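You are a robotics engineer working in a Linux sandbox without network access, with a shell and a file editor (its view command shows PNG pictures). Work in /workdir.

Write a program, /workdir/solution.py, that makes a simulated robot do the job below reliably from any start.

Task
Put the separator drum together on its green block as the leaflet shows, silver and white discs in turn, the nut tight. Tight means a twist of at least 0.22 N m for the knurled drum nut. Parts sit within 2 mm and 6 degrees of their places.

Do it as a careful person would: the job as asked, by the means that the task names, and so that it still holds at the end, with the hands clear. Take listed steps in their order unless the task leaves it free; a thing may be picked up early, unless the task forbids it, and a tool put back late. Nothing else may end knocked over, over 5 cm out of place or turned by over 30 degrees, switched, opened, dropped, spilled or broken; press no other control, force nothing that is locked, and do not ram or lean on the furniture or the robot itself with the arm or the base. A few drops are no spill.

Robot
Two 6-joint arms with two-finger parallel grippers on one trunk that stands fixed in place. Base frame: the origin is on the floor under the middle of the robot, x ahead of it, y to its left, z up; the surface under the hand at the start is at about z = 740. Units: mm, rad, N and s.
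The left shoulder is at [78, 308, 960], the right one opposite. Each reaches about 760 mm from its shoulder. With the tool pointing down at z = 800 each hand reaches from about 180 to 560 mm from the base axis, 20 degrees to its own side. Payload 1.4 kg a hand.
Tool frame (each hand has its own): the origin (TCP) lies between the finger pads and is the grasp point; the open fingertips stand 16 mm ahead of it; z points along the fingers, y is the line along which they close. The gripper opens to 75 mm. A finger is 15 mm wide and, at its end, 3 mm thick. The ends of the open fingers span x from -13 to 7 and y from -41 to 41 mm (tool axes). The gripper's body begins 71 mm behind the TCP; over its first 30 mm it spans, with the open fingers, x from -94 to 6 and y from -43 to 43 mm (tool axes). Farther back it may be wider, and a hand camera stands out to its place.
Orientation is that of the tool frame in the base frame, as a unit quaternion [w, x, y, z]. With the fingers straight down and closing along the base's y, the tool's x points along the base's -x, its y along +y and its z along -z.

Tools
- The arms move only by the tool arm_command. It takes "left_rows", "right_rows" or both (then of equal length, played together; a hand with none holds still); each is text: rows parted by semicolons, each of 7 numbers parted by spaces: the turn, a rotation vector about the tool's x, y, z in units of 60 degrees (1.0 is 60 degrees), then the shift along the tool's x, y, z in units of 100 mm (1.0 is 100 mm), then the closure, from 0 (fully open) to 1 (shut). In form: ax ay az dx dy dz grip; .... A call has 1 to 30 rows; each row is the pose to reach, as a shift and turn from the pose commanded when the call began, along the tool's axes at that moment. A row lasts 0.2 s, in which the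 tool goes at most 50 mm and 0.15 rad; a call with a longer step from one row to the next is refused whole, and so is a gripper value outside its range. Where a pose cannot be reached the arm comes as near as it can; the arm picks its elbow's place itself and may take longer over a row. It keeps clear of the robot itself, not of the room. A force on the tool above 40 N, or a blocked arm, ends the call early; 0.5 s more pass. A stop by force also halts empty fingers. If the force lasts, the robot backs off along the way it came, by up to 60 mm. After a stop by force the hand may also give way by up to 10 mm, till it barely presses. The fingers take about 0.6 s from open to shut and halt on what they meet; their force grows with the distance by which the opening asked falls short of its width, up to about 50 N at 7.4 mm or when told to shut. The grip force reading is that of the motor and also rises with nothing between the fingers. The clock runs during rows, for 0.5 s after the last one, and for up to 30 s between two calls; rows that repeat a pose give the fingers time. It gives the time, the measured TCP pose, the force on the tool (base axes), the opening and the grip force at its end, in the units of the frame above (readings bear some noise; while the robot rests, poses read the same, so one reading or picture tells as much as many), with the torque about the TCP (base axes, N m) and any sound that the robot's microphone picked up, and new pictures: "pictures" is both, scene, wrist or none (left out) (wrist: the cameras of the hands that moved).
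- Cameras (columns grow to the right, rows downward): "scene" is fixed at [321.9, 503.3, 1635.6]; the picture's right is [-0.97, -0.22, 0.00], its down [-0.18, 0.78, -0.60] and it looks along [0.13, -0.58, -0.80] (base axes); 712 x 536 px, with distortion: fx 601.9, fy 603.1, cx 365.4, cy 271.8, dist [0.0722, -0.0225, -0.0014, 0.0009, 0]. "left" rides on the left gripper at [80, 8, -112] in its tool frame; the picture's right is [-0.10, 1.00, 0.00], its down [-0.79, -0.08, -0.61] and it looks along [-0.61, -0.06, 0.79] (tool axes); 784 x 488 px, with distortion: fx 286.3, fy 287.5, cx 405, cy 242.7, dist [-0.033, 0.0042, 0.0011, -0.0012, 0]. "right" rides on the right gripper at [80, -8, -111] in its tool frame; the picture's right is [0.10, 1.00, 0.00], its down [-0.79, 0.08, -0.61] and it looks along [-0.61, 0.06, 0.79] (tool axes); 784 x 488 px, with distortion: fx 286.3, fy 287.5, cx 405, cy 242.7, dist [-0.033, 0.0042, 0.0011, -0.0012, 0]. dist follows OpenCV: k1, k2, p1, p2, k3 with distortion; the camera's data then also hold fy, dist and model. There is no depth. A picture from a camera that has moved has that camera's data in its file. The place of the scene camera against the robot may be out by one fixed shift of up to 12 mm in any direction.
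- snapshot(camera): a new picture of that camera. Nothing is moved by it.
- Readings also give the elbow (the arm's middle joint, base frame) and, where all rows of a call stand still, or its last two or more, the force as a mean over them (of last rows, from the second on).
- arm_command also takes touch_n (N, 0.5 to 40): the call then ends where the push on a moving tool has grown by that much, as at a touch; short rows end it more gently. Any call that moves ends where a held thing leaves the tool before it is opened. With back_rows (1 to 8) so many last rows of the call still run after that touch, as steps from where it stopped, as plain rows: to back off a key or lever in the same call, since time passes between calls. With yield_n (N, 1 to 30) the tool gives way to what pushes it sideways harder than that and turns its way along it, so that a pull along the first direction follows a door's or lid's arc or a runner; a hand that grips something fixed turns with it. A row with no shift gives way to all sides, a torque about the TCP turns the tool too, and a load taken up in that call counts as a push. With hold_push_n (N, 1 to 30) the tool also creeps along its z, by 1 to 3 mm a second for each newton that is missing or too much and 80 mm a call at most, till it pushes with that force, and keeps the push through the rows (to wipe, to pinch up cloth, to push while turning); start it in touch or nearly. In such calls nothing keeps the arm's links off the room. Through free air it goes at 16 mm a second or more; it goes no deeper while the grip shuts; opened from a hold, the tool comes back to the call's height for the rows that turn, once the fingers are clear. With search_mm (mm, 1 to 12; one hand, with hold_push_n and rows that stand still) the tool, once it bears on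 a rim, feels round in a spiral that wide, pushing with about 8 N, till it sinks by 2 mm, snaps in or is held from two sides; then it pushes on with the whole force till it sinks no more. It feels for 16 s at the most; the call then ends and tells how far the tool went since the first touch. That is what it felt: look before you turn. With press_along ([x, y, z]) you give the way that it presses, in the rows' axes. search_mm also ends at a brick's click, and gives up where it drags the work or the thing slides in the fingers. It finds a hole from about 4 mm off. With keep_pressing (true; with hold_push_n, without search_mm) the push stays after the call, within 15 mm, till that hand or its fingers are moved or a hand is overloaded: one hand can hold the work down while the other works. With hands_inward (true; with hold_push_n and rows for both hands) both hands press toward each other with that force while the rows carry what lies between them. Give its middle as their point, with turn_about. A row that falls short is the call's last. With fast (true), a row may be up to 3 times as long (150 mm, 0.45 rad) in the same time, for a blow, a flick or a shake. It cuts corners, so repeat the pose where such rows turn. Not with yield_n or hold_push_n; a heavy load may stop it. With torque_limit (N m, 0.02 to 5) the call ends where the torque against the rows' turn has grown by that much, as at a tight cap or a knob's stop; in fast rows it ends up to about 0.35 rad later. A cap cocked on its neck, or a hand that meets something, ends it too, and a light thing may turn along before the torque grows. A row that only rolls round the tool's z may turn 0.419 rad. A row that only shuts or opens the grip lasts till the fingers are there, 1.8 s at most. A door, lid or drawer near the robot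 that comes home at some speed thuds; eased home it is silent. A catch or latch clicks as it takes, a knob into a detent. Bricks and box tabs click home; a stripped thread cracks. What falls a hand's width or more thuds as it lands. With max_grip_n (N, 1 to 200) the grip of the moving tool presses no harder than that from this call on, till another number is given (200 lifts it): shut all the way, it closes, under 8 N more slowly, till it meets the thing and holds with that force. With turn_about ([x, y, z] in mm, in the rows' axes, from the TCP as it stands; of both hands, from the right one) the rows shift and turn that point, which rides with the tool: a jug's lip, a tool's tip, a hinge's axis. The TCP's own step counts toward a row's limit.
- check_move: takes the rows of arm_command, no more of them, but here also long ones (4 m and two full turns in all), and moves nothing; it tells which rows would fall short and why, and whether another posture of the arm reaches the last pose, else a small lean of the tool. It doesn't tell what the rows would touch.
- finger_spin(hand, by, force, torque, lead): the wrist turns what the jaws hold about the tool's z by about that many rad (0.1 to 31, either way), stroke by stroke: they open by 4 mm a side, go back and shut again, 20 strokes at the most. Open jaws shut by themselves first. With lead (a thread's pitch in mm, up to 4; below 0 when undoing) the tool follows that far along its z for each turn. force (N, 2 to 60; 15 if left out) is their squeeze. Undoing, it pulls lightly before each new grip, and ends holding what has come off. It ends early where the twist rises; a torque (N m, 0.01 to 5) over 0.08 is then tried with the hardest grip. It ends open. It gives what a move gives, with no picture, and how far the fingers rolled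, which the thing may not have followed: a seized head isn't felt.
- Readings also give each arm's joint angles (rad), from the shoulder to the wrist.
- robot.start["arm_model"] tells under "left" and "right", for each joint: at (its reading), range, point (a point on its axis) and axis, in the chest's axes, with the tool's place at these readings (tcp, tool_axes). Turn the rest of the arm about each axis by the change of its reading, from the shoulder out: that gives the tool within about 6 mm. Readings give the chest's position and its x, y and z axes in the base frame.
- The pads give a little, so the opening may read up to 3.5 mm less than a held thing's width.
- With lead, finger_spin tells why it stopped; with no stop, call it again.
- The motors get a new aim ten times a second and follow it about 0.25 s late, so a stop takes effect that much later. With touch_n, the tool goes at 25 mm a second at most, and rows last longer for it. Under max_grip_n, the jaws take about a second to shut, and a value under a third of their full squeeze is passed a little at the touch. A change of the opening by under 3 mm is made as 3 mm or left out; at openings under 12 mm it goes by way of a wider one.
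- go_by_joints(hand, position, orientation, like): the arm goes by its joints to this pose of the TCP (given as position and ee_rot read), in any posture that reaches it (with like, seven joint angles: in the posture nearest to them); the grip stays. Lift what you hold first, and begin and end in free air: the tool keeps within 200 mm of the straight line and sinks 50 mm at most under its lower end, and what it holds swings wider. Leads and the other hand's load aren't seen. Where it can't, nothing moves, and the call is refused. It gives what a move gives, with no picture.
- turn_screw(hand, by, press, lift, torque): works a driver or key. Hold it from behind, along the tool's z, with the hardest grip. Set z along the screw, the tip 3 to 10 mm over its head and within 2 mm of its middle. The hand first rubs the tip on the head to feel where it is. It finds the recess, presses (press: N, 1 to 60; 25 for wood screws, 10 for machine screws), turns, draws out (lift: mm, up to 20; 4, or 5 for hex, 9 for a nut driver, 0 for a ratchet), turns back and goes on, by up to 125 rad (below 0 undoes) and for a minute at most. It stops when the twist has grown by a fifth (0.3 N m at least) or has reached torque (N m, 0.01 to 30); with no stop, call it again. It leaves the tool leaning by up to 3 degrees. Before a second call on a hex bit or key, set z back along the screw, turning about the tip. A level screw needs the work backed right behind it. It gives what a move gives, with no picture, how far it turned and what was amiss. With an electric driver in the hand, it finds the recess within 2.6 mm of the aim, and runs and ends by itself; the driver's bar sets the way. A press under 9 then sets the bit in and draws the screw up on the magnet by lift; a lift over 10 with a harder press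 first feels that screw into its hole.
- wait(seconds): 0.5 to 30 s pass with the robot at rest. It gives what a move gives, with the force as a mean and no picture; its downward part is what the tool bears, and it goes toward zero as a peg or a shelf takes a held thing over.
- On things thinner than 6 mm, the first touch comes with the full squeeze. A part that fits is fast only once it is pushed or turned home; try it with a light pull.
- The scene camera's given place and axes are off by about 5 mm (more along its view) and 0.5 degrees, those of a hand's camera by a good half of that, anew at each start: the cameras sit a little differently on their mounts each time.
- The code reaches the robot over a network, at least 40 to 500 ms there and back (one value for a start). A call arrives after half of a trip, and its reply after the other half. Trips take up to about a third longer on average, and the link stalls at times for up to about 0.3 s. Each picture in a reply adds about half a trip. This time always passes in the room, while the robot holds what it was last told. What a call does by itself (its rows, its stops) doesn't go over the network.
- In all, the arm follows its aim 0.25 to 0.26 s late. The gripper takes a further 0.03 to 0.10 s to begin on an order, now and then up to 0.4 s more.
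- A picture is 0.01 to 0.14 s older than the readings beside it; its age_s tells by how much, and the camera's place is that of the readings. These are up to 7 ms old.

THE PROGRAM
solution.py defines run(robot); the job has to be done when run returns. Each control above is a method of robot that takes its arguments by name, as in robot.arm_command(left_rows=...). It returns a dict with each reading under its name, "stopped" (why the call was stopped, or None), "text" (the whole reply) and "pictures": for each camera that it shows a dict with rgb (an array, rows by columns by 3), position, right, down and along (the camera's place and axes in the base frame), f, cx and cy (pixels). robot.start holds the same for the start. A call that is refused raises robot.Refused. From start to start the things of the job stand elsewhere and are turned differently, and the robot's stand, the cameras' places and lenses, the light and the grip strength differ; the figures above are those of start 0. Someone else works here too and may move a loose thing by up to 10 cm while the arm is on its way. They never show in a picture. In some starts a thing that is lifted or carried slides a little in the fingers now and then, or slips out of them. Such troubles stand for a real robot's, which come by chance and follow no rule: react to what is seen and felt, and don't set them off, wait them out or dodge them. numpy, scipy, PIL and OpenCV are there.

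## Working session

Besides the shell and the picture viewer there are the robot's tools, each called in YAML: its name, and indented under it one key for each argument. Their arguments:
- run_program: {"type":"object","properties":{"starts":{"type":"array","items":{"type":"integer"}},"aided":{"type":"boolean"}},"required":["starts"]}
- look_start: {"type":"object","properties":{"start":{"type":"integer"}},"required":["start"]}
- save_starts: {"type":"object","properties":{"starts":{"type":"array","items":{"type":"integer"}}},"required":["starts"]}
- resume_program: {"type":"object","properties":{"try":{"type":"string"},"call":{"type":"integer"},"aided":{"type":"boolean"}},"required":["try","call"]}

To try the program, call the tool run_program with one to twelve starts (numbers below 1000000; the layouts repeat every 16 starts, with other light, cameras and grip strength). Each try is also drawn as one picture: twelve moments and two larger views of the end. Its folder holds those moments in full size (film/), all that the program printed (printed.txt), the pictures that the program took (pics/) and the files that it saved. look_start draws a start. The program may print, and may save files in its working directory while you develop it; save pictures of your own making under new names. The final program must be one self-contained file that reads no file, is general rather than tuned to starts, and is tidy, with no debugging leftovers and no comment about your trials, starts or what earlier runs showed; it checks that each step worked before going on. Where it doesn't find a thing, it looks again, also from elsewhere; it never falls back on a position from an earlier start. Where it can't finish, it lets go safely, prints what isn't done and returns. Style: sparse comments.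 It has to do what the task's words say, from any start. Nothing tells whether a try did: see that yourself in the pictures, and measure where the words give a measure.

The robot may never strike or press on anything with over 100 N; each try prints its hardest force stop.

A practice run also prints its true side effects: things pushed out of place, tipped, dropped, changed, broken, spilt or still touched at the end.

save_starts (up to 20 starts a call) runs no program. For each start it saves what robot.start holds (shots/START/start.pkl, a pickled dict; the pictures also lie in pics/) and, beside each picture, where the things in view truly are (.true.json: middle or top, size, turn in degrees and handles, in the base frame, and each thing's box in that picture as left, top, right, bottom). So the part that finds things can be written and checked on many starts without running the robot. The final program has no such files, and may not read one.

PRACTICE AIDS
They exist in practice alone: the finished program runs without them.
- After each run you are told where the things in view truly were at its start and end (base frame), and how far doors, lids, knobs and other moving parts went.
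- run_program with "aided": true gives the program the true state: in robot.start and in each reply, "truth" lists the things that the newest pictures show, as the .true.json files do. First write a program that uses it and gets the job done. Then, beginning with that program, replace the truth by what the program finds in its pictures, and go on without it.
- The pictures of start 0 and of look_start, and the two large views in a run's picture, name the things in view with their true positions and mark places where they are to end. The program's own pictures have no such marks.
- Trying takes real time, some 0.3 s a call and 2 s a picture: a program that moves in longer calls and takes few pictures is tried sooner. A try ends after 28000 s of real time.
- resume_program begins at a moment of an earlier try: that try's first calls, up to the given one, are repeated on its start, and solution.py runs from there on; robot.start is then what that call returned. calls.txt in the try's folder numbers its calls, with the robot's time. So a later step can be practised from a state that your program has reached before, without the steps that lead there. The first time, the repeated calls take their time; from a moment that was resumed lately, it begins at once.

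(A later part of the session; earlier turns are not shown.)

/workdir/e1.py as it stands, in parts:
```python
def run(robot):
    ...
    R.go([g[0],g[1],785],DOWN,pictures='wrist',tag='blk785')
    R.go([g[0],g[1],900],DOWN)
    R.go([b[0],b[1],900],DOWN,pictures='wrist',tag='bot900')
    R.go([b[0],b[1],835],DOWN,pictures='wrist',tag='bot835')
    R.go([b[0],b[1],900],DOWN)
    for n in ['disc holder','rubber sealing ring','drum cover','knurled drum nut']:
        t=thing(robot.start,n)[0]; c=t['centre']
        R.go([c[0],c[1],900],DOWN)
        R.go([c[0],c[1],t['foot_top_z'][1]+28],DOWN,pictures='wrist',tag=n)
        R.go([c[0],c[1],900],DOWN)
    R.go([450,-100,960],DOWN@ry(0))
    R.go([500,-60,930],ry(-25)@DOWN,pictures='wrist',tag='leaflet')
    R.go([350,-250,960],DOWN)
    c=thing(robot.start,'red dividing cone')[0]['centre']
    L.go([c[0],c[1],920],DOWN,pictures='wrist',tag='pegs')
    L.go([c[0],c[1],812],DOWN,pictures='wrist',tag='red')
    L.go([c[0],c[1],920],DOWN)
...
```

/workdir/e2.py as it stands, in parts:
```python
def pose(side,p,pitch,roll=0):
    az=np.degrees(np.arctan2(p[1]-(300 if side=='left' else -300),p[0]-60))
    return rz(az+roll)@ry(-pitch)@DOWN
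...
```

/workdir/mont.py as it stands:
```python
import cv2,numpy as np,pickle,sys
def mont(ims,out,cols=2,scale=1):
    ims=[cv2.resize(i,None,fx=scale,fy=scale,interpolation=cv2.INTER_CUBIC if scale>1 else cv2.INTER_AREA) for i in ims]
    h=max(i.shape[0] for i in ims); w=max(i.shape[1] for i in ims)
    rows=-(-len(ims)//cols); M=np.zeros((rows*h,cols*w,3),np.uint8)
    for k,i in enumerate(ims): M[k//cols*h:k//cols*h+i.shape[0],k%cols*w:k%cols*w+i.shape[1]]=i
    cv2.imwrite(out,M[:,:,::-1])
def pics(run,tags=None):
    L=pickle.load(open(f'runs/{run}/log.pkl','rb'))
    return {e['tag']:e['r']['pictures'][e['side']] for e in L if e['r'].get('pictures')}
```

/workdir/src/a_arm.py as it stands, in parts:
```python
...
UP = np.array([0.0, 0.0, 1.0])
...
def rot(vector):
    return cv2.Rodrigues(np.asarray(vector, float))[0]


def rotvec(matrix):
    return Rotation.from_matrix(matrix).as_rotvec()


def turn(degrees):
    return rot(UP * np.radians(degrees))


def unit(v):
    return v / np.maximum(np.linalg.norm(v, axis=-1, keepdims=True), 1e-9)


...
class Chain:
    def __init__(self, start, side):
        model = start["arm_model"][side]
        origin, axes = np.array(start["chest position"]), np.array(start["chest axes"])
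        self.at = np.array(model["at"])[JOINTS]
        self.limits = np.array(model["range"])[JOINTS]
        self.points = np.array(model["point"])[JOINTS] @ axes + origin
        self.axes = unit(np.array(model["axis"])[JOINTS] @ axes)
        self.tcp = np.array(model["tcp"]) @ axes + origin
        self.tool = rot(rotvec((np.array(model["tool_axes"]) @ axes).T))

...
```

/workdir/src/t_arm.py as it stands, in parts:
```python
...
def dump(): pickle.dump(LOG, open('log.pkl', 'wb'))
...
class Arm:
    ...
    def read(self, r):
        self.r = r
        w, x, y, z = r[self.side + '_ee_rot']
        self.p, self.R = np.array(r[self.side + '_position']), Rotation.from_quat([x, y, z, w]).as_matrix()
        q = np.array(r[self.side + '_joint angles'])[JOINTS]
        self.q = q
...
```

run_program:
  starts: [0,4,10]
  aided: true

```text
start 0: the program ran to its end; ended at 80 s after 27 calls; force stops 0; side effects: none; picture: runs/005_start0/film.png
truly, at the start (base frame, mm): green drum block middle [454.0, -79.0, 752.0], turned -158.0 degrees; drum bottom middle [556.0, -270.0, 794.0], turned -19.0 degrees; rubber sealing ring middle [431.0, -356.0, 761.0], turned 1.0 degrees; disc holder middle [525.0, -354.0, 775.0], turned 1.0 degrees; silver disc middle [377.0, 134.0, 768.0], turned 2.0 degrees; white disc middle [380.0, 54.0, 768.0], turned 2.0 degrees; silver disc middle [449.0, 216.0, 768.0], turned 2.0 degrees; white disc middle [525.0, 139.0, 768.0], turned 2.0 degrees; silver disc middle [528.0, 59.0, 768.0], turned 2.0 degrees; white disc middle [454.0, 57.0, 768.0], turned 2.0 degrees; silver disc middle [375.0, 214.0, 768.0], turned 2.0 degrees; red dividing cone middle [451.0, 136.0, 773.0], turned 2.0 degrees; drum cover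 middle [391.0, -261.0, 779.0], turned -64.0 degrees; knurled drum nut middle [484.0, -293.0, 756.0], turned 1.0 degrees; white drying board middle [472.0, -295.0, 749.0], turned 1.0 degrees; noodle machine crank middle [574.0, 644.0, 927.0], turned to 0.0 degrees (shut 0.0, open 360.0)
truly, at the end (base frame, mm): green drum block middle [401.0, -101.0, 752.0], turned -161.0 degrees; drum bottom middle [556.0, -270.0, 794.0], turned -19.0 degrees; rubber sealing ring middle [431.0, -356.0, 761.0], turned 1.0 degrees; disc holder middle [525.0, -354.0, 775.0], turned 1.0 degrees; silver disc middle [377.0, 134.0, 768.0], turned 2.0 degrees; white disc middle [380.0, 54.0, 768.0], turned 2.0 degrees; silver disc middle [449.0, 216.0, 768.0], turned 2.0 degrees; white disc middle [525.0, 139.0, 768.0], turned 2.0 degrees; silver disc middle [528.0, 59.0, 768.0], turned 2.0 degrees; white disc middle [454.0, 57.0, 768.0], turned 2.0 degrees; silver disc middle [375.0, 214.0, 768.0], turned 2.0 degrees; red dividing cone middle [451.0, 136.0, 773.0], turned 2.0 degrees; drum cover middle [391.0, -261.0, 779.0], turned -64.0 degrees; knurled drum nut middle [484.0, -293.0, 756.0], turned 1.0 degrees; peg board middle [451.0, 136.0, 760.0], turned 2.0 degrees; white drying board middle [472.0, -295.0, 749.0], turned 1.0 degrees
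truly, parts that move: noodle machine crank turns from 0 (shut) to 360 (open) degrees: 0 at the start, 0 to 0 on the way, 0 at the end
 -5.  2.  3.] lag [  4.  25.   9. -10. -15. -16.]
Rg5 right t 16.8 [454. -79. 860.] err [ 0.6 -1.2  0.8] [-3. -7.  6. -6. -2. -0.] lag [ -5. -24. -25.  19. -11. -13.]
Rg6 right t 19.3 [404. -59. 870.] err [-1.1  0.7 -0.3] [ 2. -2.  4. -2.  0. -0.] lag [  6.  23. -23.  15. -13.  13.]
Rg7 right t 22.5 [404. -59. 870.] err [-0.5  0.  -0.9] [-1.  4. -4.  5. -4. -1.] lag [  9.  19. -15.   8.  -9. -12.]
Rg8 right t 27.5 [404. -59. 870.] err [-1.8 -2.1 -0.6] [-2. -1.  3.  7. -2. -1.] lag [ -6. -30.  10.   6.  15.  14.]
Rg9 right t 30.7 [404. -59. 870.] err [2.2 1.9 0.6] [-0.  1. -6. -6.  2.  5.] lag [  8.  20. -13.  -9. -15. -18.]
Rg10 right t 33.4 [434. -19. 880.] err [-0.4  1.1  0.8] [ 2.  0. -5.  7. -2. -0.] lag [  6. -31.  18. -22. -11. -13.]
 right t 35.8 [424. -79. 910.] err [ 0.8 -1.   1.1] [-3. -1. -3.  4.  0. -2.] lag [ -5. -30. -16.   9.  13. -11.]
Rn0 right t 39.8 [ 454. -293.  910.] err [-2.  -0.5 -0.6] [-1. -3.  5.  3.  2. -2.] lag [ -7.  24. -24.  10. -15. -11.]
Rn1 right t 42.4 [ 404. -293.  900.] err [-0.7  1.1 -0.5] [ 2.  2.  1.  2. -2.  3.] lag [  6.  19. -20.  11. -11.  10.]
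 right t 46.2 [ 250. -400.  960.] err [-0.9 -1.1  3. ] [  1. -17.  -0.   2.   9.  -2.] lag [ -9. -14.  13.  11.   4. -11.]
Lc0 left t 51.4 [381. 136. 930.] err [-1.2 -2.5 -0.8] [  3.   2.  -1.  -1. -11.   0.] lag [  5.  19. -18.  14.  -2. -13.]
Lc1 left t 53.8 [431. 136. 900.] err [1.1 0.5 0.9] [-2.  3. -8.  6. -2.  2.] lag [ -6. -34.  21. -21.  15.  11.]
Lc2 left t 56.2 [451. 136. 830.] err [2.5 2.6 0.2] [-6.  2. -6.  3.  2. -5.] lag [ -2.  19.  19. -18.  11.  -8.]
Lc3 left t 58.0 [451. 136. 860.] err [ 1.7 -2.3  1.9] [ 3. -1. -6. -2. -2.  3.] lag [  5. -30. -13.  15. -11.  10.]
Lc4 left t 60.6 [501.  66. 830.] err [0.4 0.8 0.6] [-0. -3.  1.  0.  2.  0.] lag [  8.  24. -20. -15.  11. -13.]
Lc5 left t 64.3 [381. 196. 830.] err [-1.7  0.7  1.2] [ -1. -10.   7.   2.   0.  -2.] lag [ -7. -21.   6.  11.  13. -11.]
Lc6 left t 67.5 [381. 196. 830.] err [ 1.8 -0.5  0.6] [-1.  3. -8.  2. -6. -2.] lag [ -7.  18. -11.  11.  19.  15.]
 left t 71.7 [411.  86. 900.] err [ 0.2  0.6 -1.9] [-1.  2.  2. -2.  2.  3.] lag [  9.  19. -21. -13. -15. -16.]
Lg0 left t 75.3 [454. -79. 900.] err [0.5 0.8 2. ] [-2. -5.  2.  1.  0.  2.] lag [ 10.  26. -21.  12. -13. -15.]
Lg1 left t 77.5 [454. -79. 850.] err [-0.9  1.1  1.5] [ 0. -9.  7. -0.  2.  0.] lag [  8.  30.   6. -15. -16. -13.]
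Lg2 left t 80.1 [394. -19. 850.] err [ 1.2  0.  -1.5] [-3.  2.  3. -8. -4.  0.] lag [ -5. -33.  10.  21.  -9. -13.]

start 4: the program ran to its end; ended at 86 s after 26 calls; force stops 0; side effects: none; picture: runs/005_start4/film.png
truly, at the start (base frame, mm): green drum block middle [537.0, -83.0, 752.0], turned 153.0 degrees; drum bottom middle [617.0, -224.0, 794.0], turned 176.0 degrees; rubber sealing ring middle [493.0, -360.0, 761.0], turned 0.0 degrees; disc holder middle [587.0, -360.0, 775.0], turned 0.0 degrees; silver disc middle [417.0, 163.0, 768.0], turned -2.0 degrees; white disc middle [414.0, 83.0, 768.0], turned -2.0 degrees; silver disc middle [493.0, 240.0, 768.0], turned -2.0 degrees; white disc middle [564.0, 158.0, 768.0], turned -2.0 degrees; silver disc middle [562.0, 78.0, 768.0], turned -2.0 degrees; white disc middle [488.0, 80.0, 768.0], turned -2.0 degrees; silver disc middle [420.0, 243.0, 768.0], turned -2.0 degrees; red dividing cone middle [491.0, 160.0, 773.0], turned -2.0 degrees; drum cover middle [461.0, -273.0, 779.0], turned 178.0 degrees; knurled drum nut middle [560.0, -307.0, 756.0], turned -175.0 degrees; peg board middle [491.0, 160.0, 760.0], turned -2.0 degrees; noodle machine crank middle [624.0, 644.0, 927.0], turned to 0.0 degrees (shut 0.0, open 360.0)
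truly, at the end (base frame, mm): green drum block middle [537.0, -83.0, 752.0], turned 153.0 degrees; drum bottom middle [617.0, -224.0, 794.0], turned 176.0 degrees; rubber sealing ring middle [493.0, -360.0, 761.0], turned 0.0 degrees; disc holder middle [587.0, -360.0, 775.0], turned 0.0 degrees; silver disc middle [417.0, 163.0, 768.0], turned -2.0 degrees; white disc middle [414.0, 83.0, 768.0], turned -2.0 degrees; silver disc middle [493.0, 240.0, 768.0], turned -2.0 degrees; white disc middle [564.0, 158.0, 768.0], turned -2.0 degrees; silver disc middle [562.0, 78.0, 768.0], turned -2.0 degrees; white disc middle [488.0, 80.0, 768.0], turned -2.0 degrees; silver disc middle [420.0, 243.0, 768.0], turned -2.0 degrees; red dividing cone middle [491.0, 160.0, 773.0], turned -2.0 degrees; drum cover middle [461.0, -273.0, 779.0], turned 178.0 degrees; knurled drum nut middle [560.0, -307.0, 756.0], turned -175.0 degrees; peg board middle [491.0, 160.0, 760.0], turned -2.0 degrees; drum leaflet middle [793.0, -63.0, 873.0], turned -92.0 degrees
truly, parts that move: noodle machine crank turns from 0 (shut) to 360 (open) degrees: 0 at the start, 0 to 0 on the way, 0 at the end
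 -3. -2.  0.] lag [ -5.  27.   9. -12. -11. -13.]
Rg5 right t 20.1 [537. -83. 860.] err [-0.2  0.2 -1.1] [ 1. -1.  5. -7.  0. -3.] lag [  7. -30. -24.  20.  13. -10.]
Rg6 right t 22.7 [487. -63. 870.] err [0.5 0.9 2.9] [-1. -5.  0. -1. -2.  0.] lag [  9.  26. -19.  14. -11.  13.]
Rg7 right t 26.1 [487. -63. 870.] err [-2.  -1.1 -0.9] [0. 1. 3. 6. 3. 4.] lag [  8.  20.  10.   7. -16. -17.]
Rg8 right t 31.2 [487. -63. 870.] err [-2.4 -1.2  0.8] [-1.  0. -3. 13. -0. -2.] lag [ -7. -31.  16.  -0.  13.  15.]
Rg9 right t 34.6 [487. -63. 870.] err [3.2 1.2 2.5] [ -1.   2. -14.  -1.   2.   5.] lag [  9.  19.  -5. -14. -15. -18.]
Rg10 right t 37.4 [517. -23. 880.] err [-0.5  0.8 -2.1] [-0.  5. -3.  3. -4.  2.] lag [  8. -36.  16. -18.  -9. -15.]
 right t 40.0 [507. -83. 910.] err [ 0.2  0.  -5.8] [-0. 11.  3. -6.  2. -2.] lag [ -8.  10. -22.  19.  11. -11.]
Rn0 right t 44.3 [ 530. -307.  910.] err [0.6 0.8 0.9] [ 2.  3. -9.  7.  2.  0.] lag [-10.  18. -10.   6. -15. -13.]
Rn1 right t 47.0 [ 480. -307.  900.] err [-0.1  0.2  2. ] [-1. -6.  2. -0. -2.  0.] lag [ -7.  27. -21.  13. -11. -13.]
 right t 51.8 [ 250. -400.  960.] err [0.3 0.4 3.1] [  1. -16.   0.  -1.  -2.  -2.] lag [ -9. -15.  13.  14. -10. -11.]
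Lc0 left t 57.1 [421. 160. 930.] err [-1.4 -1.7  0.3] [ 2.  1.  0.  4. -5.  3.] lag [  6.  20. -19.   9.  -8. -16.]
Lc1 left t 59.7 [471. 160. 900.] err [ 1.1  1.9 -0.5] [-2.  4. -3. -1.  7. -0.] lag [ -6. -35.  16. -14.   6. -13.]
Lc2 left t 62.2 [491. 160. 830.] err [0.5 0.4 0.3] [-2. -1. -1. -0. -2. -2.] lag [ -6.  22.  14. -15. -11. -11.]
Lc3 left t 64.2 [491. 160. 860.] err [-0.7 -1.2  1.1] [ 4. -7.  8. -8.  5. -0.] lag [  4. -24. -27.  21.   8.  13.]
Lc4 left t 67.0 [541.  90. 830.] err [ 0.6 -2.8  2. ] [  4.  -5.   3. -10.  -2.   2.] lag [  4.  26. -22.  -5. -11. -15.]
Lc5 left t 70.8 [421. 220. 830.] err [-0.3  2.   0.3] [-3. -1. -1.  2.  3.  2.] lag [ -5. -30.  14.  11.  10. -15.]
Lc6 left t 74.1 [421. 220. 830.] err [-0.8  2.  -0.1] [-5. -2.  3. -0. -2. -4.] lag [ -3. -29.  10.  13.  15.  17.]
 left t 78.5 [451. 110. 900.] err [ 0.  -1.8  0.6] [ 2. -1. -1. -2. -5. -0.] lag [  6. -30. -18. -13.  -8. -13.]
UNREACH Lg0 [537. -83. 900.] [6.74322991e-01 1.16224876e+00 4.19057496e-01 9.51568459e-01
 1.57100422e+00 8.84422929e-04]
Lg1 left t 82.6 [537. -83. 850.] err [-0.3 -1.3  2.5] [ 1. -2. -2.  2. -2.  3.] lag [  7.  23. -17.  11. -11. -16.]
Lg2 left t 85.4 [477. -23. 850.] err [-0.8  3.4 -3.3] [-3.  9. -7. 15.  3. -0.] lag [ -5. -40.  20.  -2.  10. -13.]

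start 10: the program ran to its end; ended at 62 s after 16 calls; force stops 0; side effects: none; picture: runs/005_start10/film.png
truly, at the start (base frame, mm): green drum block middle [502.0, 73.0, 752.0], turned -86.0 degrees; drum bottom middle [529.0, -55.0, 794.0], turned -120.0 degrees; rubber sealing ring middle [443.0, -210.0, 761.0], turned 0.0 degrees; disc holder middle [537.0, -210.0, 775.0], turned 0.0 degrees; silver disc middle [408.0, 298.0, 768.0], turned -9.0 degrees; white disc middle [396.0, 219.0, 768.0], turned -9.0 degrees; silver disc middle [493.0, 366.0, 768.0], turned -9.0 degrees; white disc middle [554.0, 276.0, 768.0], turned -9.0 degrees; silver disc middle [542.0, 197.0, 768.0], turned -9.0 degrees; white disc middle [469.0, 208.0, 768.0], turned -9.0 degrees; silver disc middle [420.0, 377.0, 768.0], turned -9.0 degrees; red dividing cone middle [481.0, 287.0, 773.0], turned -9.0 degrees; drum cover middle [445.0, -304.0, 774.0], turned 71.0 degrees; knurled drum nut middle [497.0, -148.0, 756.0], turned 0.0 degrees; white drying board middle [485.0, -150.0, 749.0], turned 0.0 degrees; peg board middle [481.0, 287.0, 760.0], turned -9.0 degrees
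truly, at the end (base frame, mm): green drum block middle [502.0, 73.0, 752.0], turned -86.0 degrees; drum bottom middle [529.0, -55.0, 794.0], turned -120.0 degrees; rubber sealing ring middle [443.0, -210.0, 761.0], turned 0.0 degrees; disc holder middle [537.0, -210.0, 775.0], turned 0.0 degrees; silver disc middle [408.0, 298.0, 768.0], turned -9.0 degrees; white disc middle [396.0, 219.0, 768.0], turned -9.0 degrees; silver disc middle [493.0, 366.0, 768.0], turned -9.0 degrees; white disc middle [554.0, 276.0, 768.0], turned -9.0 degrees; silver disc middle [542.0, 197.0, 768.0], turned -9.0 degrees; white disc middle [469.0, 208.0, 768.0], turned -9.0 degrees; silver disc middle [420.0, 377.0, 768.0], turned -9.0 degrees; red dividing cone middle [481.0, 287.0, 773.0], turned -9.0 degrees; drum cover middle [445.0, -304.0, 774.0], turned 71.0 degrees; knurled drum nut middle [497.0, -148.0, 756.0], turned 0.0 degrees; peg board middle [481.0, 287.0, 760.0], turned -9.0 degrees; white drying board middle [485.0, -150.0, 749.0], turned 0.0 degrees
30.] [0.66865653 0.83409602 0.79311532 1.51348517 1.56892673 0.26888379]
UNREACH Rg1 [472.  53. 900.] [0.6995004  1.10231548 0.40184176 1.42347898 1.58199417 0.12097041]
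UNREACH Rg2 [502.  73. 900.] None
UNREACH Rg3 [502.  73. 860.] [0.70062754 1.21813625 0.40862336 1.08208635 1.57189957 0.00545595]
Rg4 right t 8.8 [502.  73. 820.] err [0.1 0.8 4.1] [ 1. -6. -2.  5.  0. -3.] lag [  7.  27. -17.   8. -13. -10.]
UNREACH Rg5 [502.  73. 860.] [ 7.00939107e-01  1.21820755e+00  4.34299839e-01  1.05229846e+00
  1.57077215e+00 -5.72609068e-04]
UNREACH Rg6 [452.  93. 870.] None
UNREACH Rg7 [452.  93. 870.] [ 0.71364983  1.25303612  0.45343625  1.0340238   1.55020785 -0.07748475]
UNREACH Rg8 [452.  93. 870.] None
UNREACH Rg9 [452.  93. 870.] None
UNREACH Rg10 [482. 133. 880.] None
UNREACH  [472.  73. 910.] [ 0.71483156  1.21130006  0.43023191  1.09567089  1.57117682 -0.00222821]
Rn0 right t 13.8 [ 467. -148.  910.] err [ 1.9 -0.2  0.2] [ 1.  0.  1. -6.  5. -3.] lag [ -9. -31.  12.  19. -18. -10.]
Rn1 right t 17.0 [ 417. -148.  900.] err [0.2 0.7 1.2] [ 1.  1. -5.  4.  0.  3.] lag [  7.  20. -14.   9. -13.  10.]
 right t 22.8 [ 250. -400.  960.] err [-0.2 -0.9  2.6] [ -3. -13.  -0.   1.   0.  -5.] lag [ -5. -18. -19.  12. -14.  -8.]
Lc0 left t 27.2 [411. 287. 930.] err [-0.3 -0.9 -1.2] [ 0.  0.  3. -3. -7. -0.] lag [  8.  21. -22.  16.  -6. -13.]
Lc1 left t 30.2 [461. 287. 900.] err [0.7 1.3 1.8] [-2. -2. -6.  6.  3. -0.] lag [ -6. -29.  19. -21.  10. -13.]
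Lc2 left t 33.2 [481. 287. 830.] err [-1.2  0.  -0.1] [-1.  1.  0.  6. -2. -0.] lag [ -5.  20.  13. -21. -11. -13.]
Lc3 left t 35.5 [481. 287. 860.] err [ 2.  -1.5  3.7] [ 4. -6. -5. -2.  2. -2.] lag [  4. -25. -14.  15.  11. -11.]
Lc4 left t 38.7 [531. 217. 830.] err [-1.5  0.6  0.4] [-1. -3.  3.  4. -4. -0.] lag [  9.  24. -22. -19.  -9. -13.]
Lc5 left t 42.9 [411. 347. 830.] err [2.1 0.1 1.6] [ 0. -4. -3. -3.  2.  2.] lag [ -8. -27.  16.  16.  11. -15.]
Lc6 left t 46.7 [411. 347. 830.] err [-2.2 -0.5 -2.6] [ 1.  5.  3.  2.  0. -0.] lag [-9. 16. 10. 11. 13. 13.]
 left t 51.7 [441. 237. 900.] err [-0.7  0.8  1.8] [-2. -9.  5.  0.  2.  2.] lag [ 10. -22. -24. -15. -15. -15.]
Lg0 left t 55.6 [502.  73. 900.] err [-2.3  0.9 -1.1] [ 1. -5. 11. -1. -2. -0.] lag [  7.  26. -30. -14. -11. -13.]
Lg1 left t 58.2 [502.  73. 850.] err [1.3 2.5 0.2] [-5.  2. -5.  7.  3. -0.] lag [ -3.  19.  18. -22.  10. -13.]
Lg2 left t 61.4 [442. 133. 850.] err [ 1.9 -1.6  1.5] [ 2. -2.  0. -8.  0. -0.] lag [-10. -29.  13.  21. -13. -13.]
```

```bash
cd /workdir
python3 -c "
from mont import *
P=pics('003_start0');Q=pics('002_start0');S=pics('005_start0')
def c(p,x,y,w=70,h=62): return np.ascontiguousarray(p['rgb'][max(0,y-h):y+h,max(0,x-w):x+w][::-1,::-1])
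ims=[c(P['grip'],405,150),c(P['bot800'],395,240),c(P['grip'],220,85,70,75),c(P['Lsee3'],340,290),c(P['Lsee3'],560,62),c(P['Lsee3'],335,62),c(Q['silver'],390,200),c(Q['red'],390,190),c(Q['red'],375,62)]
mont(ims,'v/a.png',3,3.5)
"
```

```text
(no output)
```

View /workdir/v/a.png

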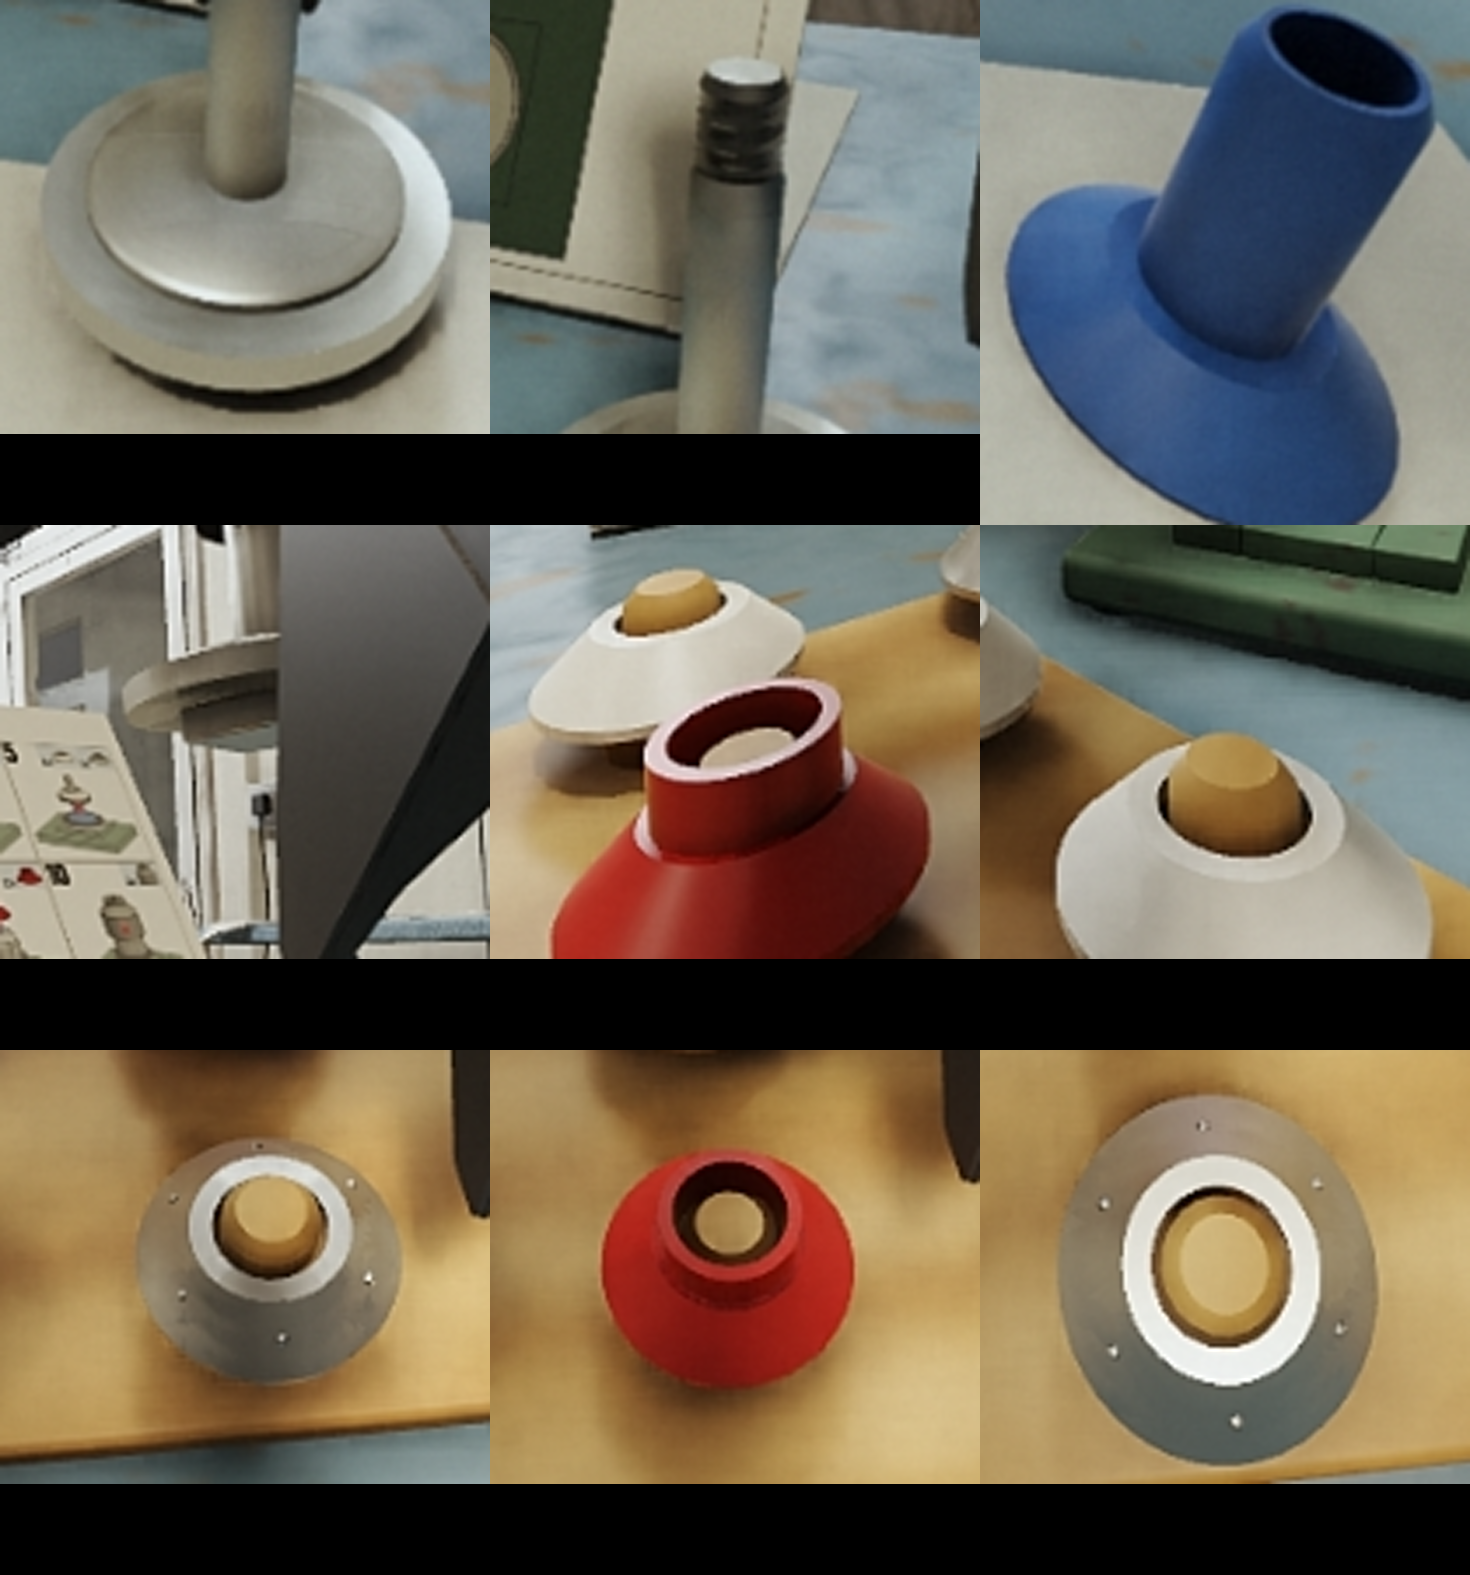

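```bash
cd /workdir; cat > src/b_vision.py <<'E'


class Pose:
    def __init__(self, R, p):
        self.R, self.p = np.array(R, float), np.array(p, float)

    def __matmul__(self, other):
        return Pose(self.R @ other.R, self.R @ other.p + self.p)

    def inverse(self):
        return Pose(self.R.T, -self.R.T @ self.p)

    def out(self, points):
        return points @ self.R.T + self.p

    def into(self, points):
        return (points - self.p) @ self.R

    def nudged(self, step):
        """Shifted by step[:3] and turned about its own origin by step[3:]."""
        return Pose(rot(step[3:]) @ self.R, self.p + step[:3])

    def minus(self, other):
        return np.r_[self.p - other.p, rotvec(self.R @ other.R.T)]


def upright(x, y, z, yaw=0.0):
    return Pose(turn(yaw), [x, y, z])


class Round:
    """A turned part, given by its section (radius, height); creases index the corners that show as edges."""

    def __init__(self, section, creases, flanks):
        self.section, self.creases, self.flanks = np.array(section, float), creases, flanks
        self.radius, self.height = self.section.max(axis=0)
        solid = np.zeros((int(self.height * 4) + 3, int(self.radius * 4) + 3), np.uint8)
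        both = np.vstack([self.section, self.section[::-1] * [-1, 1]]) if self.section[:, 0].min() == 0 else self.section
        cv2.fillPoly(solid, [np.round(both * 4 + [0, 1]).astype(np.int32)], 1)
        self.solid = cv2.erode(solid, np.ones((3, 3), np.uint8)) > 0

    def contains(self, points):
        row = np.clip(np.round(points[..., 2] * 4 + 1), 0, self.solid.shape[0] - 1).astype(int)
        column = np.minimum(np.round(np.hypot(points[..., 0], points[..., 1]) * 4), self.solid.shape[1] - 1).astype(int)
        return self.solid[row, column]

    def edges(self, eye):
        points, tangents = [], []
        for r, z in self.section[self.creases]:
            a = np.linspace(0, 2 * np.pi, 4 * int(np.clip(r * 0.75 + 0.01, 6, 20)), endpoint=False)
            points.append(np.c_[r * np.cos(a), r * np.sin(a), np.full(len(a), z)])
            tangents.append(np.c_[-np.sin(a), np.cos(a), 0 * a])
        for i in self.flanks:
            (r0, z0), (r1, z1) = self.section[i:i + 2]
            cosine = (r0 + (r1 - r0) / (z1 - z0) * (eye[2] - z0)) / max(np.hypot(eye[0], eye[1]), 1e-6)
            count = max(2, int(np.hypot(r1 - r0, z1 - z0) / 2.5))
            s = (np.arange(count) + 0.5) / count
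            for side in (-1, 1) if abs(cosine) < 0.95 else ():
                a = np.arctan2(eye[1], eye[0]) + side * np.arccos(cosine)
                start, end = (np.array([r * np.cos(a), r * np.sin(a), z]) for r, z in ((r0, z0), (r1, z1)))
                points.append(start + s[:, None] * (end - start))
                tangents.append(np.tile(unit(end - start), (count, 1)))
        self.counts = [len(p) for p in points]
        return np.vstack(points), np.vstack(tangents)


class Blocky:
    """Boxes (half x, half y, bottom, top), less hollows; rims (half x, half y, height) show as edges."""

    def __init__(self, boxes, hollows, rims):
        self.boxes, self.hollows, self.rims = boxes, hollows, rims
        self.radius = max(np.hypot(b[0], b[1]) for b in boxes)
        self.height = max(b[3] for b in boxes)

    def contains(self, points):
        x, y, z = np.abs(points[..., 0]), np.abs(points[..., 1]), points[..., 2]

        def within(boxes, skin):
            return np.any([(x < a - skin) & (y < b - skin) & (z > low + skin) & (z < high - skin)
                           for a, b, low, high in boxes], axis=0)
        return within(self.boxes, 0.3) & ~within(self.hollows, -0.3)

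    def edges(self, eye):
        points, tangents = [], []
        for a, b, z in self.rims:
            corners = np.array([[a, b, z], [-a, b, z], [-a, -b, z], [a, -b, z]], float)
            count = int(np.clip((a + b) / 3, 10, 24))
            s = np.linspace(0.08, 0.92, count)[:, None]
            for start, end in zip(corners, np.roll(corners, -1, axis=0)):
                points.append(start + s * (end - start))
                tangents.append(np.tile(unit(end - start), (count, 1)))
        self.counts = [sum(len(p) for p in points[i:i + 4]) for i in range(0, len(points), 4)]
        return np.vstack(points), np.vstack(tangents)


def hidden(points, eye, shape, pose):
    """Which of the points lie behind the shape, seen from the eye."""
    start, way = pose.into(points), unit(eye - points) @ pose.R
    middle, size = UP * shape.height / 2, np.hypot(shape.radius, shape.height / 2)
    along = np.sum((middle - start) * way, axis=1)
    near = (np.linalg.norm(start + along[:, None] * way - middle, axis=1) < size) & (along > -size)
    result = np.zeros(len(points), bool)
    if near.any():
        t = np.maximum(along[near] - size, 1.0)[:, None] + np.arange(0, 2 * size, 1.2)
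        result[near] = shape.contains(start[near, None] + t[..., None] * way[near, None]).any(axis=1)
    return result


class View:
    def __init__(self, picture):
        self.rgb = picture["rgb"]
        self.focal = np.array([picture["f"], picture.get("fy", picture["f"])])
        self.middle = np.array([picture["cx"], picture["cy"]])
        self.dist = np.array(picture.get("dist", np.zeros(5)), float)
        self.told = Pose(rot(rotvec(np.array([picture[k] for k in ("right", "down", "along")]).T)), picture["position"])
        self.camera = self.told
        self.smooth = cv2.GaussianBlur(self.rgb.astype(np.float32), (0, 0), 0.7)
        self.free = np.zeros(self.rgb.shape[:2], np.uint8)
        self.free[4:-4, 4:-4] = 1

    def pixels(self, local):
        depth = np.maximum(local[..., 2], 5.0)
        x, y = np.clip(local[..., 0] / depth, -2.2, 2.2), np.clip(local[..., 1] / depth, -2.2, 2.2)
        k1, k2, p1, p2, k3 = self.dist
        r2 = x * x + y * y
        gain = 1 + r2 * (k1 + r2 * (k2 + r2 * k3))
        bent = np.stack([x * gain + 2 * p1 * x * y + p2 * (r2 + 2 * x * x),
                         y * gain + p1 * (r2 + 2 * y * y) + 2 * p2 * x * y], axis=-1)
        return bent * self.focal + self.middle

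    def project(self, points):
        return self.pixels(self.camera.into(points))

    def rays(self, uv):
        matrix = np.array([[self.focal[0], 0, self.middle[0]], [0, self.focal[1], self.middle[1]], [0, 0, 1]])
        xy = cv2.undistortPoints(np.array(uv, float).reshape(-1, 1, 2), matrix, self.dist)[:, 0]
        return np.c_[xy, np.ones(len(xy))] @ self.camera.R.T

    def on_level(self, uv, z):
        rays = self.rays(uv)
        return self.camera.p + rays * ((z - self.camera.p[2]) / np.minimum(rays[:, 2], -0.05))[:, None]

    def sample(self, image, uv, mode=cv2.INTER_LINEAR):
        flat = uv.reshape(len(uv), -1, 2).astype(np.float32)
        return cv2.remap(image, flat, None, mode).reshape(uv.shape[:-1] + image.shape[2:])

    def shows(self, uv):
        return self.sample(self.free, uv, cv2.INTER_NEAREST) > 0

    def outline(self, shape, pose, others=()):
        """Points of the shape's visible edges, their pixels and their normals in the picture."""
        points, tangents = shape.edges(pose.into(self.camera.p))
        points, tangents = pose.out(points), tangents @ pose.R.T
        uv = self.project(points)
        along = unit(self.project(points + 0.2 * tangents) - uv)
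        seen = self.shows(uv)
        for other, place in [(shape, pose), *others]:
            seen[seen] = ~hidden(points[seen], self.camera.p, other, place)
        self.seen = seen
        return points[seen], uv[seen], (along[:, ::-1] * [-1, 1])[seen]

    def edge_near(self, uv, normals, reach):
        """Offset along each normal to the likeliest edge within reach (pixels), and its strength from 0 to 1."""
        offsets = np.arange(-np.ceil(reach) - 1.5, np.ceil(reach) + 1.6, 0.5)
        line = uv[:, None] + offsets[:, None] * normals[:, None]
        side = (normals[:, ::-1] * [1, -1])[:, None]
        colours = sum(self.sample(self.smooth, line + s * side) for s in (-1, 0, 1)) / 3
        slope = np.linalg.norm(colours[:, 2:] - colours[:, :-2], axis=2) / (colours[:, 1:-1].mean(axis=2) + 60)
        left, mid, right = slope[:, :-2], slope[:, 1:-1], slope[:, 2:]
        peak = (mid >= left) & (mid > right) & self.shows(line[:, 2:-2])
        where = offsets[2:-2] + 0.25 * (right - left) / np.maximum(2 * mid - left - right, 1e-6) * peak
        strength = peak * np.clip((mid - 0.015) / (mid + 0.04), 0, 1)
        best = np.argmax(strength * np.exp(-2 * (where / reach) ** 2), axis=1)[:, None]
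        return np.take_along_axis(where, best, 1)[:, 0], np.take_along_axis(strength, best, 1)[:, 0]
E
cat > vt.py <<'E'
exec(open('/workdir/src/a_arm.py').read()+open('/workdir/src/b_vision.py').read())
import pickle
from mont import mont
from scipy.optimize import least_squares
np.set_printoptions(precision=2,suppress=True,linewidth=200)
D=dict(dr=24,dz0=1.2,dr1=13.5,dz1=12,dh=9.8, cn=12,cz=22,ch=9.8,cs=12, hr=23,hs=12,hsz=11,ht=9,hc=48,hr2=7.8,hz=50,hh=6.6,
 bf=8,br=32,bz=15,bb=25,bbz=17,bs=6,bsz=20,bt=5,bH=89, vr=29.5,vz=36,vn=16,vz2=49,vH=58,vh=6.8,nr=17.5,nH=13,nh=6,
 ka=60,kb=50,kz=16,kc=36,kd=36,kH=24,ks=16,kf=16,pr=6,pz=18,rr=27.5,rt=2)
def shapes(D):
    globals().update(D)
    return {
 'disc':Round([(dh,0),(dr,0),(dr,dz0),(dr1,dz1),(dh,dz1)],[1,3,4],[2]),
 'peg':Round([(0,0),(9,0),(9,pz-4),(pr,pz),(0,pz)],[3],[]),
 'cone':Round([(ch,0),(dr,0),(dr,dz0),(dr1,cs),(cn,cs),(cn,cz),(ch,cz)],[1,5,6],[2,4]),
 'holder':Round([(hh,0),(hr,0),(hr,.5),(hs,hsz),(ht,hsz),(ht,hc),(hr2,hz),(hh,hz)],[1,7],[2,4]),
 'bottom':Round([(0,bf),(br,bf),(br,bz),(bb,bz),(bb,bbz),(bs,bsz),(bs,77),(5.5,77),(5.5,bH-1),(bt,bH),(0,bH)],[1,2,4,9],[5]),
 'cover':Round([(vh,0),(vr,0),(vr,vz),(vn,vz2),(vn,vH),(vh,vH)],[1,2,4,5],[1,2,3]),
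 'nut':Round([(nh,0),(nr,0),(nr,nH),(nh,nH)],[1,2,3],[1]),
 'ring':Round([(rr-rt,rt),(rr,0),(rr+rt,rt),(rr,2*rt)],[0,2],[]),
 'block':Blocky([(ka,kb,0,kz),(kc,kd,kz-1,kH)],[(ks,ks,kf,40)],[(kc,kd,kH),(ks,ks,kH),(ka,kb,kz)])}
NAMES={'green drum block':'block','drum bottom':'bottom','rubber sealing ring':'ring','disc holder':'holder','silver disc':'disc','white disc':'disc','red dividing cone':'cone','drum cover':'cover','knurled drum nut':'nut'}
def bodies(truth):
    return [(NAMES[t['name']],upright(t['centre'][0],t['centre'][1],t['foot_top_z'][0],t['yaw'])) for t in truth if t['name'] in NAMES and t['tilt']==0]
def draw(v,items,scale=1,col=(255,0,255)):
    im=cv2.resize(v.rgb,None,fx=scale,fy=scale,interpolation=cv2.INTER_CUBIC)
    for i,(sh,po) in enumerate(items):
        _,uv,_=v.outline(sh,po,items[:i]+items[i+1:])
        for u in uv: cv2.circle(im,tuple(np.round((u+.5)*scale-.5).astype(int)),1 if scale>2 else 0,col,-1)
    return im
def mask_hand(v):
    m=np.zeros_like(v.free); dark=(v.smooth.max(2)<75).astype(np.uint8)
    for poly in ([(327,198),(335,400),(170,400),(175,345),(290,240)],[(470,198),(465,400),(620,400),(615,345),(510,235)],[(170,340),(620,340),(560,488),(230,488)]):
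        cv2.fillPoly(m,[np.array(poly)],1)
    v.free[cv2.dilate(m,np.ones((7,7),np.uint8))>0]=0
def fit_cam(v,items,coarse=True):
    def gather():
        o=[v.outline(sh,po,items[:i]+items[i+1:]) for i,(sh,po) in enumerate(items)]
        return [np.vstack(x) for x in zip(*o)]
    if coarse:
        P,uv,n=gather()
        g=cv2.GaussianBlur(v.smooth,(0,0),1.2); gx=cv2.Sobel(g,cv2.CV_32F,1,0)/8; gy=cv2.Sobel(g,cv2.CV_32F,0,1)/8
        T=np.dstack([(gx*gx-gy*gy).sum(2),(2*gx*gy).sum(2)]); mag=np.linalg.norm(T,axis=2,keepdims=True); T=T/(mag+9)*v.free[...,None]
        T=cv2.GaussianBlur(T.astype(np.float32),(0,0),1.5); N2=np.c_[n[:,0]**2-n[:,1]**2,2*n[:,0]*n[:,1]]
        loc=v.camera.into(P[::2]); best=[]
        for a in np.arange(-8,8.1,.5):
            for b in np.arange(-4,4.1,.5):
                for c in(-2,0,2):
                    w=np.radians([a,b,c]); best.append(((v.sample(T,v.pixels(loc@rot(w)))*N2[::2]).sum(),w))
        w=max(best,key=lambda x:x[0])[1]; v.camera=Pose(v.camera.R@rot(w),v.camera.p)
    for reach in ([8,8,6,5,4,3,3,2,2,1.5] if coarse else [2,1.5,1.5]):
        P,uv,n=gather(); d,s=v.edge_near(uv,n,reach)
        J=np.stack([np.sum((v.pixels(v.camera.nudged(np.eye(6)[k]*e).into(P))-uv)*n,1)/e for k,e in enumerate([.1]*3+[.001]*3)],1)
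        x=np.zeros(6)
        for _ in range(4):
            w=s/(1+((d-J@x)/(reach/3))**2); x=np.linalg.solve(J.T@(J*w[:,None])+np.diag([.02]*3+[100]*3),J.T@(w*d))
        v.camera=v.camera.nudged(x)
    return np.mean(s*(np.abs(d)<1)),len(d)
E
cat > cal1.py <<'E'
from vt import *
S=shapes(D); out=[]; ims=[]
for run in ('005_start0','005_start4','005_start10'):
    for e in pickle.load(open(f'runs/{run}/log.pkl','rb')):
        if not e['r'].get('pictures'): continue
        v=View(e['r']['pictures'][e['side']]); mask_hand(v); B=bodies(e['r']['truth'])
        items=[(S[n],p) for n,p in B]; sc=fit_cam(v,items)
        d=v.camera.minus(v.told); print(run[4:],e['tag'],d[:3],np.degrees(d[3:]),np.round(sc,2))
        out.append(dict(run=run,e=e,cam=(v.camera.R,v.camera.p),score=sc[0]))
        if e['tag'] in('Rg3','Rn0','Lc2') and run!='005_start10': ims.append(draw(v,items)[:330])
pickle.dump(out,open('cal1.pkl','wb')); mont(ims,'v/a.png')
E
time python3 cal1.py
```

```text
start0 Rg0 [-5.41 -0.76 -0.64] [-0.42 -1.33  0.29] [   0.57 1501.  ]
start0 Rg1 [-4.27  0.84  0.64] [-1.3  -0.83  0.  ] [   0.56 1339.  ]
start0 Rg2 [-3.47  0.84  1.08] [-1.27 -0.35 -0.  ] [   0.53 1288.  ]
start0 Rg3 [-3.95  1.34  1.71] [-1.31 -0.68  0.12] [   0.5 1186. ]
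start0 Rg4 [-3.3   0.05  1.74] [-1.36 -0.68 -0.21] [  0.49 984.  ]
start0 Rg5 [-4.92  2.06  0.41] [-1.43 -0.64  0.17] [   0.52 1086.  ]
start0 Rg6 [-3.65  0.35  1.62] [-1.42 -0.91  0.21] [   0.54 1030.  ]
start0 Rg7 [-2.27 -0.24  3.91] [-1.48 -0.75  0.19] [  0.53 799.  ]
start0 Rg8 [-4.47  3.15 -0.55] [-1.13 -0.55  0.67] [   0.53 1702.  ]
start0 Rg9 [-3.9   0.77  1.55] [-1.44 -0.86  0.05] [  0.53 993.  ]
start0 Rg10 [-3.91 -0.29 -1.91] [-1.18 -0.72 -0.29] [  0.57 939.  ]
start0 Rn0 [-4.17  3.23  1.33] [-0.83 -0.36  0.29] [   0.53 1049.  ]
start0 Rn1 [-2.53  1.7   2.49] [-0.86 -0.47  0.36] [   0.57 1468.  ]
start0 Lc0 [5.45 4.02 2.97] [1.61 2.6  3.81] [   0.67 1295.  ]
start0 Lc1 [1.72 3.08 0.76] [0.62 3.49 3.18] [   0.64 1642.  ]
start0 Lc2 [1.81 2.97 1.4 ] [0.2  3.52 3.22] [   0.57 1474.  ]
start0 Lc3 [ 2.41  5.5  -0.08] [0.47 3.66 3.47] [   0.59 1545.  ]
start0 Lc4 [2.57 7.17 0.28] [0.43 3.96 3.4 ] [   0.59 1104.  ]
start0 Lc5 [2.56 1.5  2.24] [0.41 3.29 3.4 ] [   0.6 1426. ]
start0 Lc6 [4.22 0.41 2.5 ] [0.56 2.76 3.34] [  0.6 688. ]
start0 Lg0 [1.84 9.76 0.85] [2.24 3.36 3.26] [  0.58 821.  ]
start0 Lg1 [-1.19  6.77 -1.71] [2.04 3.23 3.95] [  0.45 853.  ]
start0 Lg2 [ 1.66  8.31 -2.07] [1.88 3.24 3.16] [   0.53 1022.  ]
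start4 Rg1 [-5.55  1.92 -3.18] [ 0.11 -3.04  0.54] [   0.55 1497.  ]
start4 Rg2 [-4.5   2.06 -2.14] [-0.25 -2.82  0.41] [   0.55 1203.  ]
start4 Rg3 [-5.22  2.91 -1.04] [-0.06 -2.9   0.26] [   0.52 1136.  ]
start4 Rg4 [-5.75  2.17 -3.14] [ 0.06 -3.5   0.69] [   0.46 1069.  ]
start4 Rg5 [-5.33  3.07 -1.76] [-0.18 -2.75  0.25] [   0.51 1138.  ]
start4 Rg6 [-6.4   1.72 -4.37] [ 0.17 -3.21  0.57] [   0.57 1243.  ]
start4 Rg7 [-6.81  4.05 -1.19] [-0.08 -3.32  0.38] [  0.53 723.  ]
start4 Rg8 [-7.34  3.7  -4.65] [ 0.27 -2.61  1.07] [   0.53 1618.  ]
start4 Rg9 [-6.57  1.69 -4.1 ] [ 0.17 -3.17  0.42] [   0.57 1226.  ]
start4 Rg10 [-4.45  2.71 -1.72] [-0.09 -2.78  0.22] [   0.51 1136.  ]
start4 Rn0 [-5.53  0.6  -1.12] [-0.51 -2.74  0.58] [  0.57 785.  ]
start4 Rn1 [-6.02  1.42 -4.01] [-0.65 -2.89  0.92] [   0.62 1089.  ]
start4 Lc0 [11.37  4.16 10.97] [1.78 4.65 0.02] [   0.7 1150. ]
start4 Lc1 [5.02 2.97 6.05] [ 1.64  5.19 -0.43] [   0.63 1501.  ]
start4 Lc2 [3.88 3.44 6.83] [ 1.66  5.08 -0.36] [   0.57 1335.  ]
start4 Lc3 [4.36 5.42 4.16] [ 1.56  5.17 -0.23] [   0.59 1445.  ]
start4 Lc4 [3.34 5.74 3.31] [ 2.43  4.47 -0.05] [   0.41 1041.  ]
start4 Lc5 [6.76 0.78 7.84] [ 0.83  5.17 -0.38] [   0.63 1222.  ]
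start4 Lc6 [7.5  0.68 7.22] [ 0.57  5.21 -0.6 ] [  0.58 762.  ]
start4 Lg1 [-8.38 -1.61  1.38] [5.64 3.02 1.88] [  0.27 789.  ]
start4 Lg2 [ 3.29 10.39  2.07] [ 3.63  4.06 -0.37] [  0.49 848.  ]
start10 Rg4 [ 1.92 -4.    0.86] [-0.67 -0.01 -1.46] [   0.48 1061.  ]
start10 Rn0 [-1.29 -0.66  1.97] [-0.28 -0.01 -1.21] [   0.59 1450.  ]
start10 Rn1 [ 0.43 -2.38  1.86] [-0.63 -0.71 -1.43] [   0.63 1382.  ]
start10 Lc0 [ 6.7   0.96 -4.39] [-2.38 -0.15  3.11] [   0.45 1571.  ]
start10 Lc1 [ 0.38  3.41 -9.3 ] [-3.35 -1.54  0.73] [   0.29 1255.  ]
start10 Lc2 [ 4.45 -3.68 -3.01] [-2.68 -0.46  2.26] [  0.48 962.  ]
start10 Lc3 [ 5.32 -1.98 -2.98] [-2.95  0.    2.36] [  0.53 953.  ]
start10 Lc4 [ 6.61  1.86 -0.62] [-3.11  1.19  1.26] [  0.33 889.  ]
start10 Lc5 [ 5.56 -3.73 -5.02] [-2.43 -0.94  2.47] [  0.53 962.  ]
start10 Lc6 [ 8.09 -0.21 -2.46] [-2.17 -1.33  2.46] [  0.58 826.  ]
start10 Lg0 [-3.45 -6.01  1.04] [-1.4  -0.23  2.24] [  0.49 759.  ]
start10 Lg1 [-3.52 -7.29 -0.62] [-1.81 -0.43  1.78] [  0.46 837.  ]
start10 Lg2 [ 2.29 -7.25  6.48] [-1.29  1.32  2.12] [   0.38 1092.  ]
real	0m19.771s
user	0m19.423s
sys	0m0.452s
```

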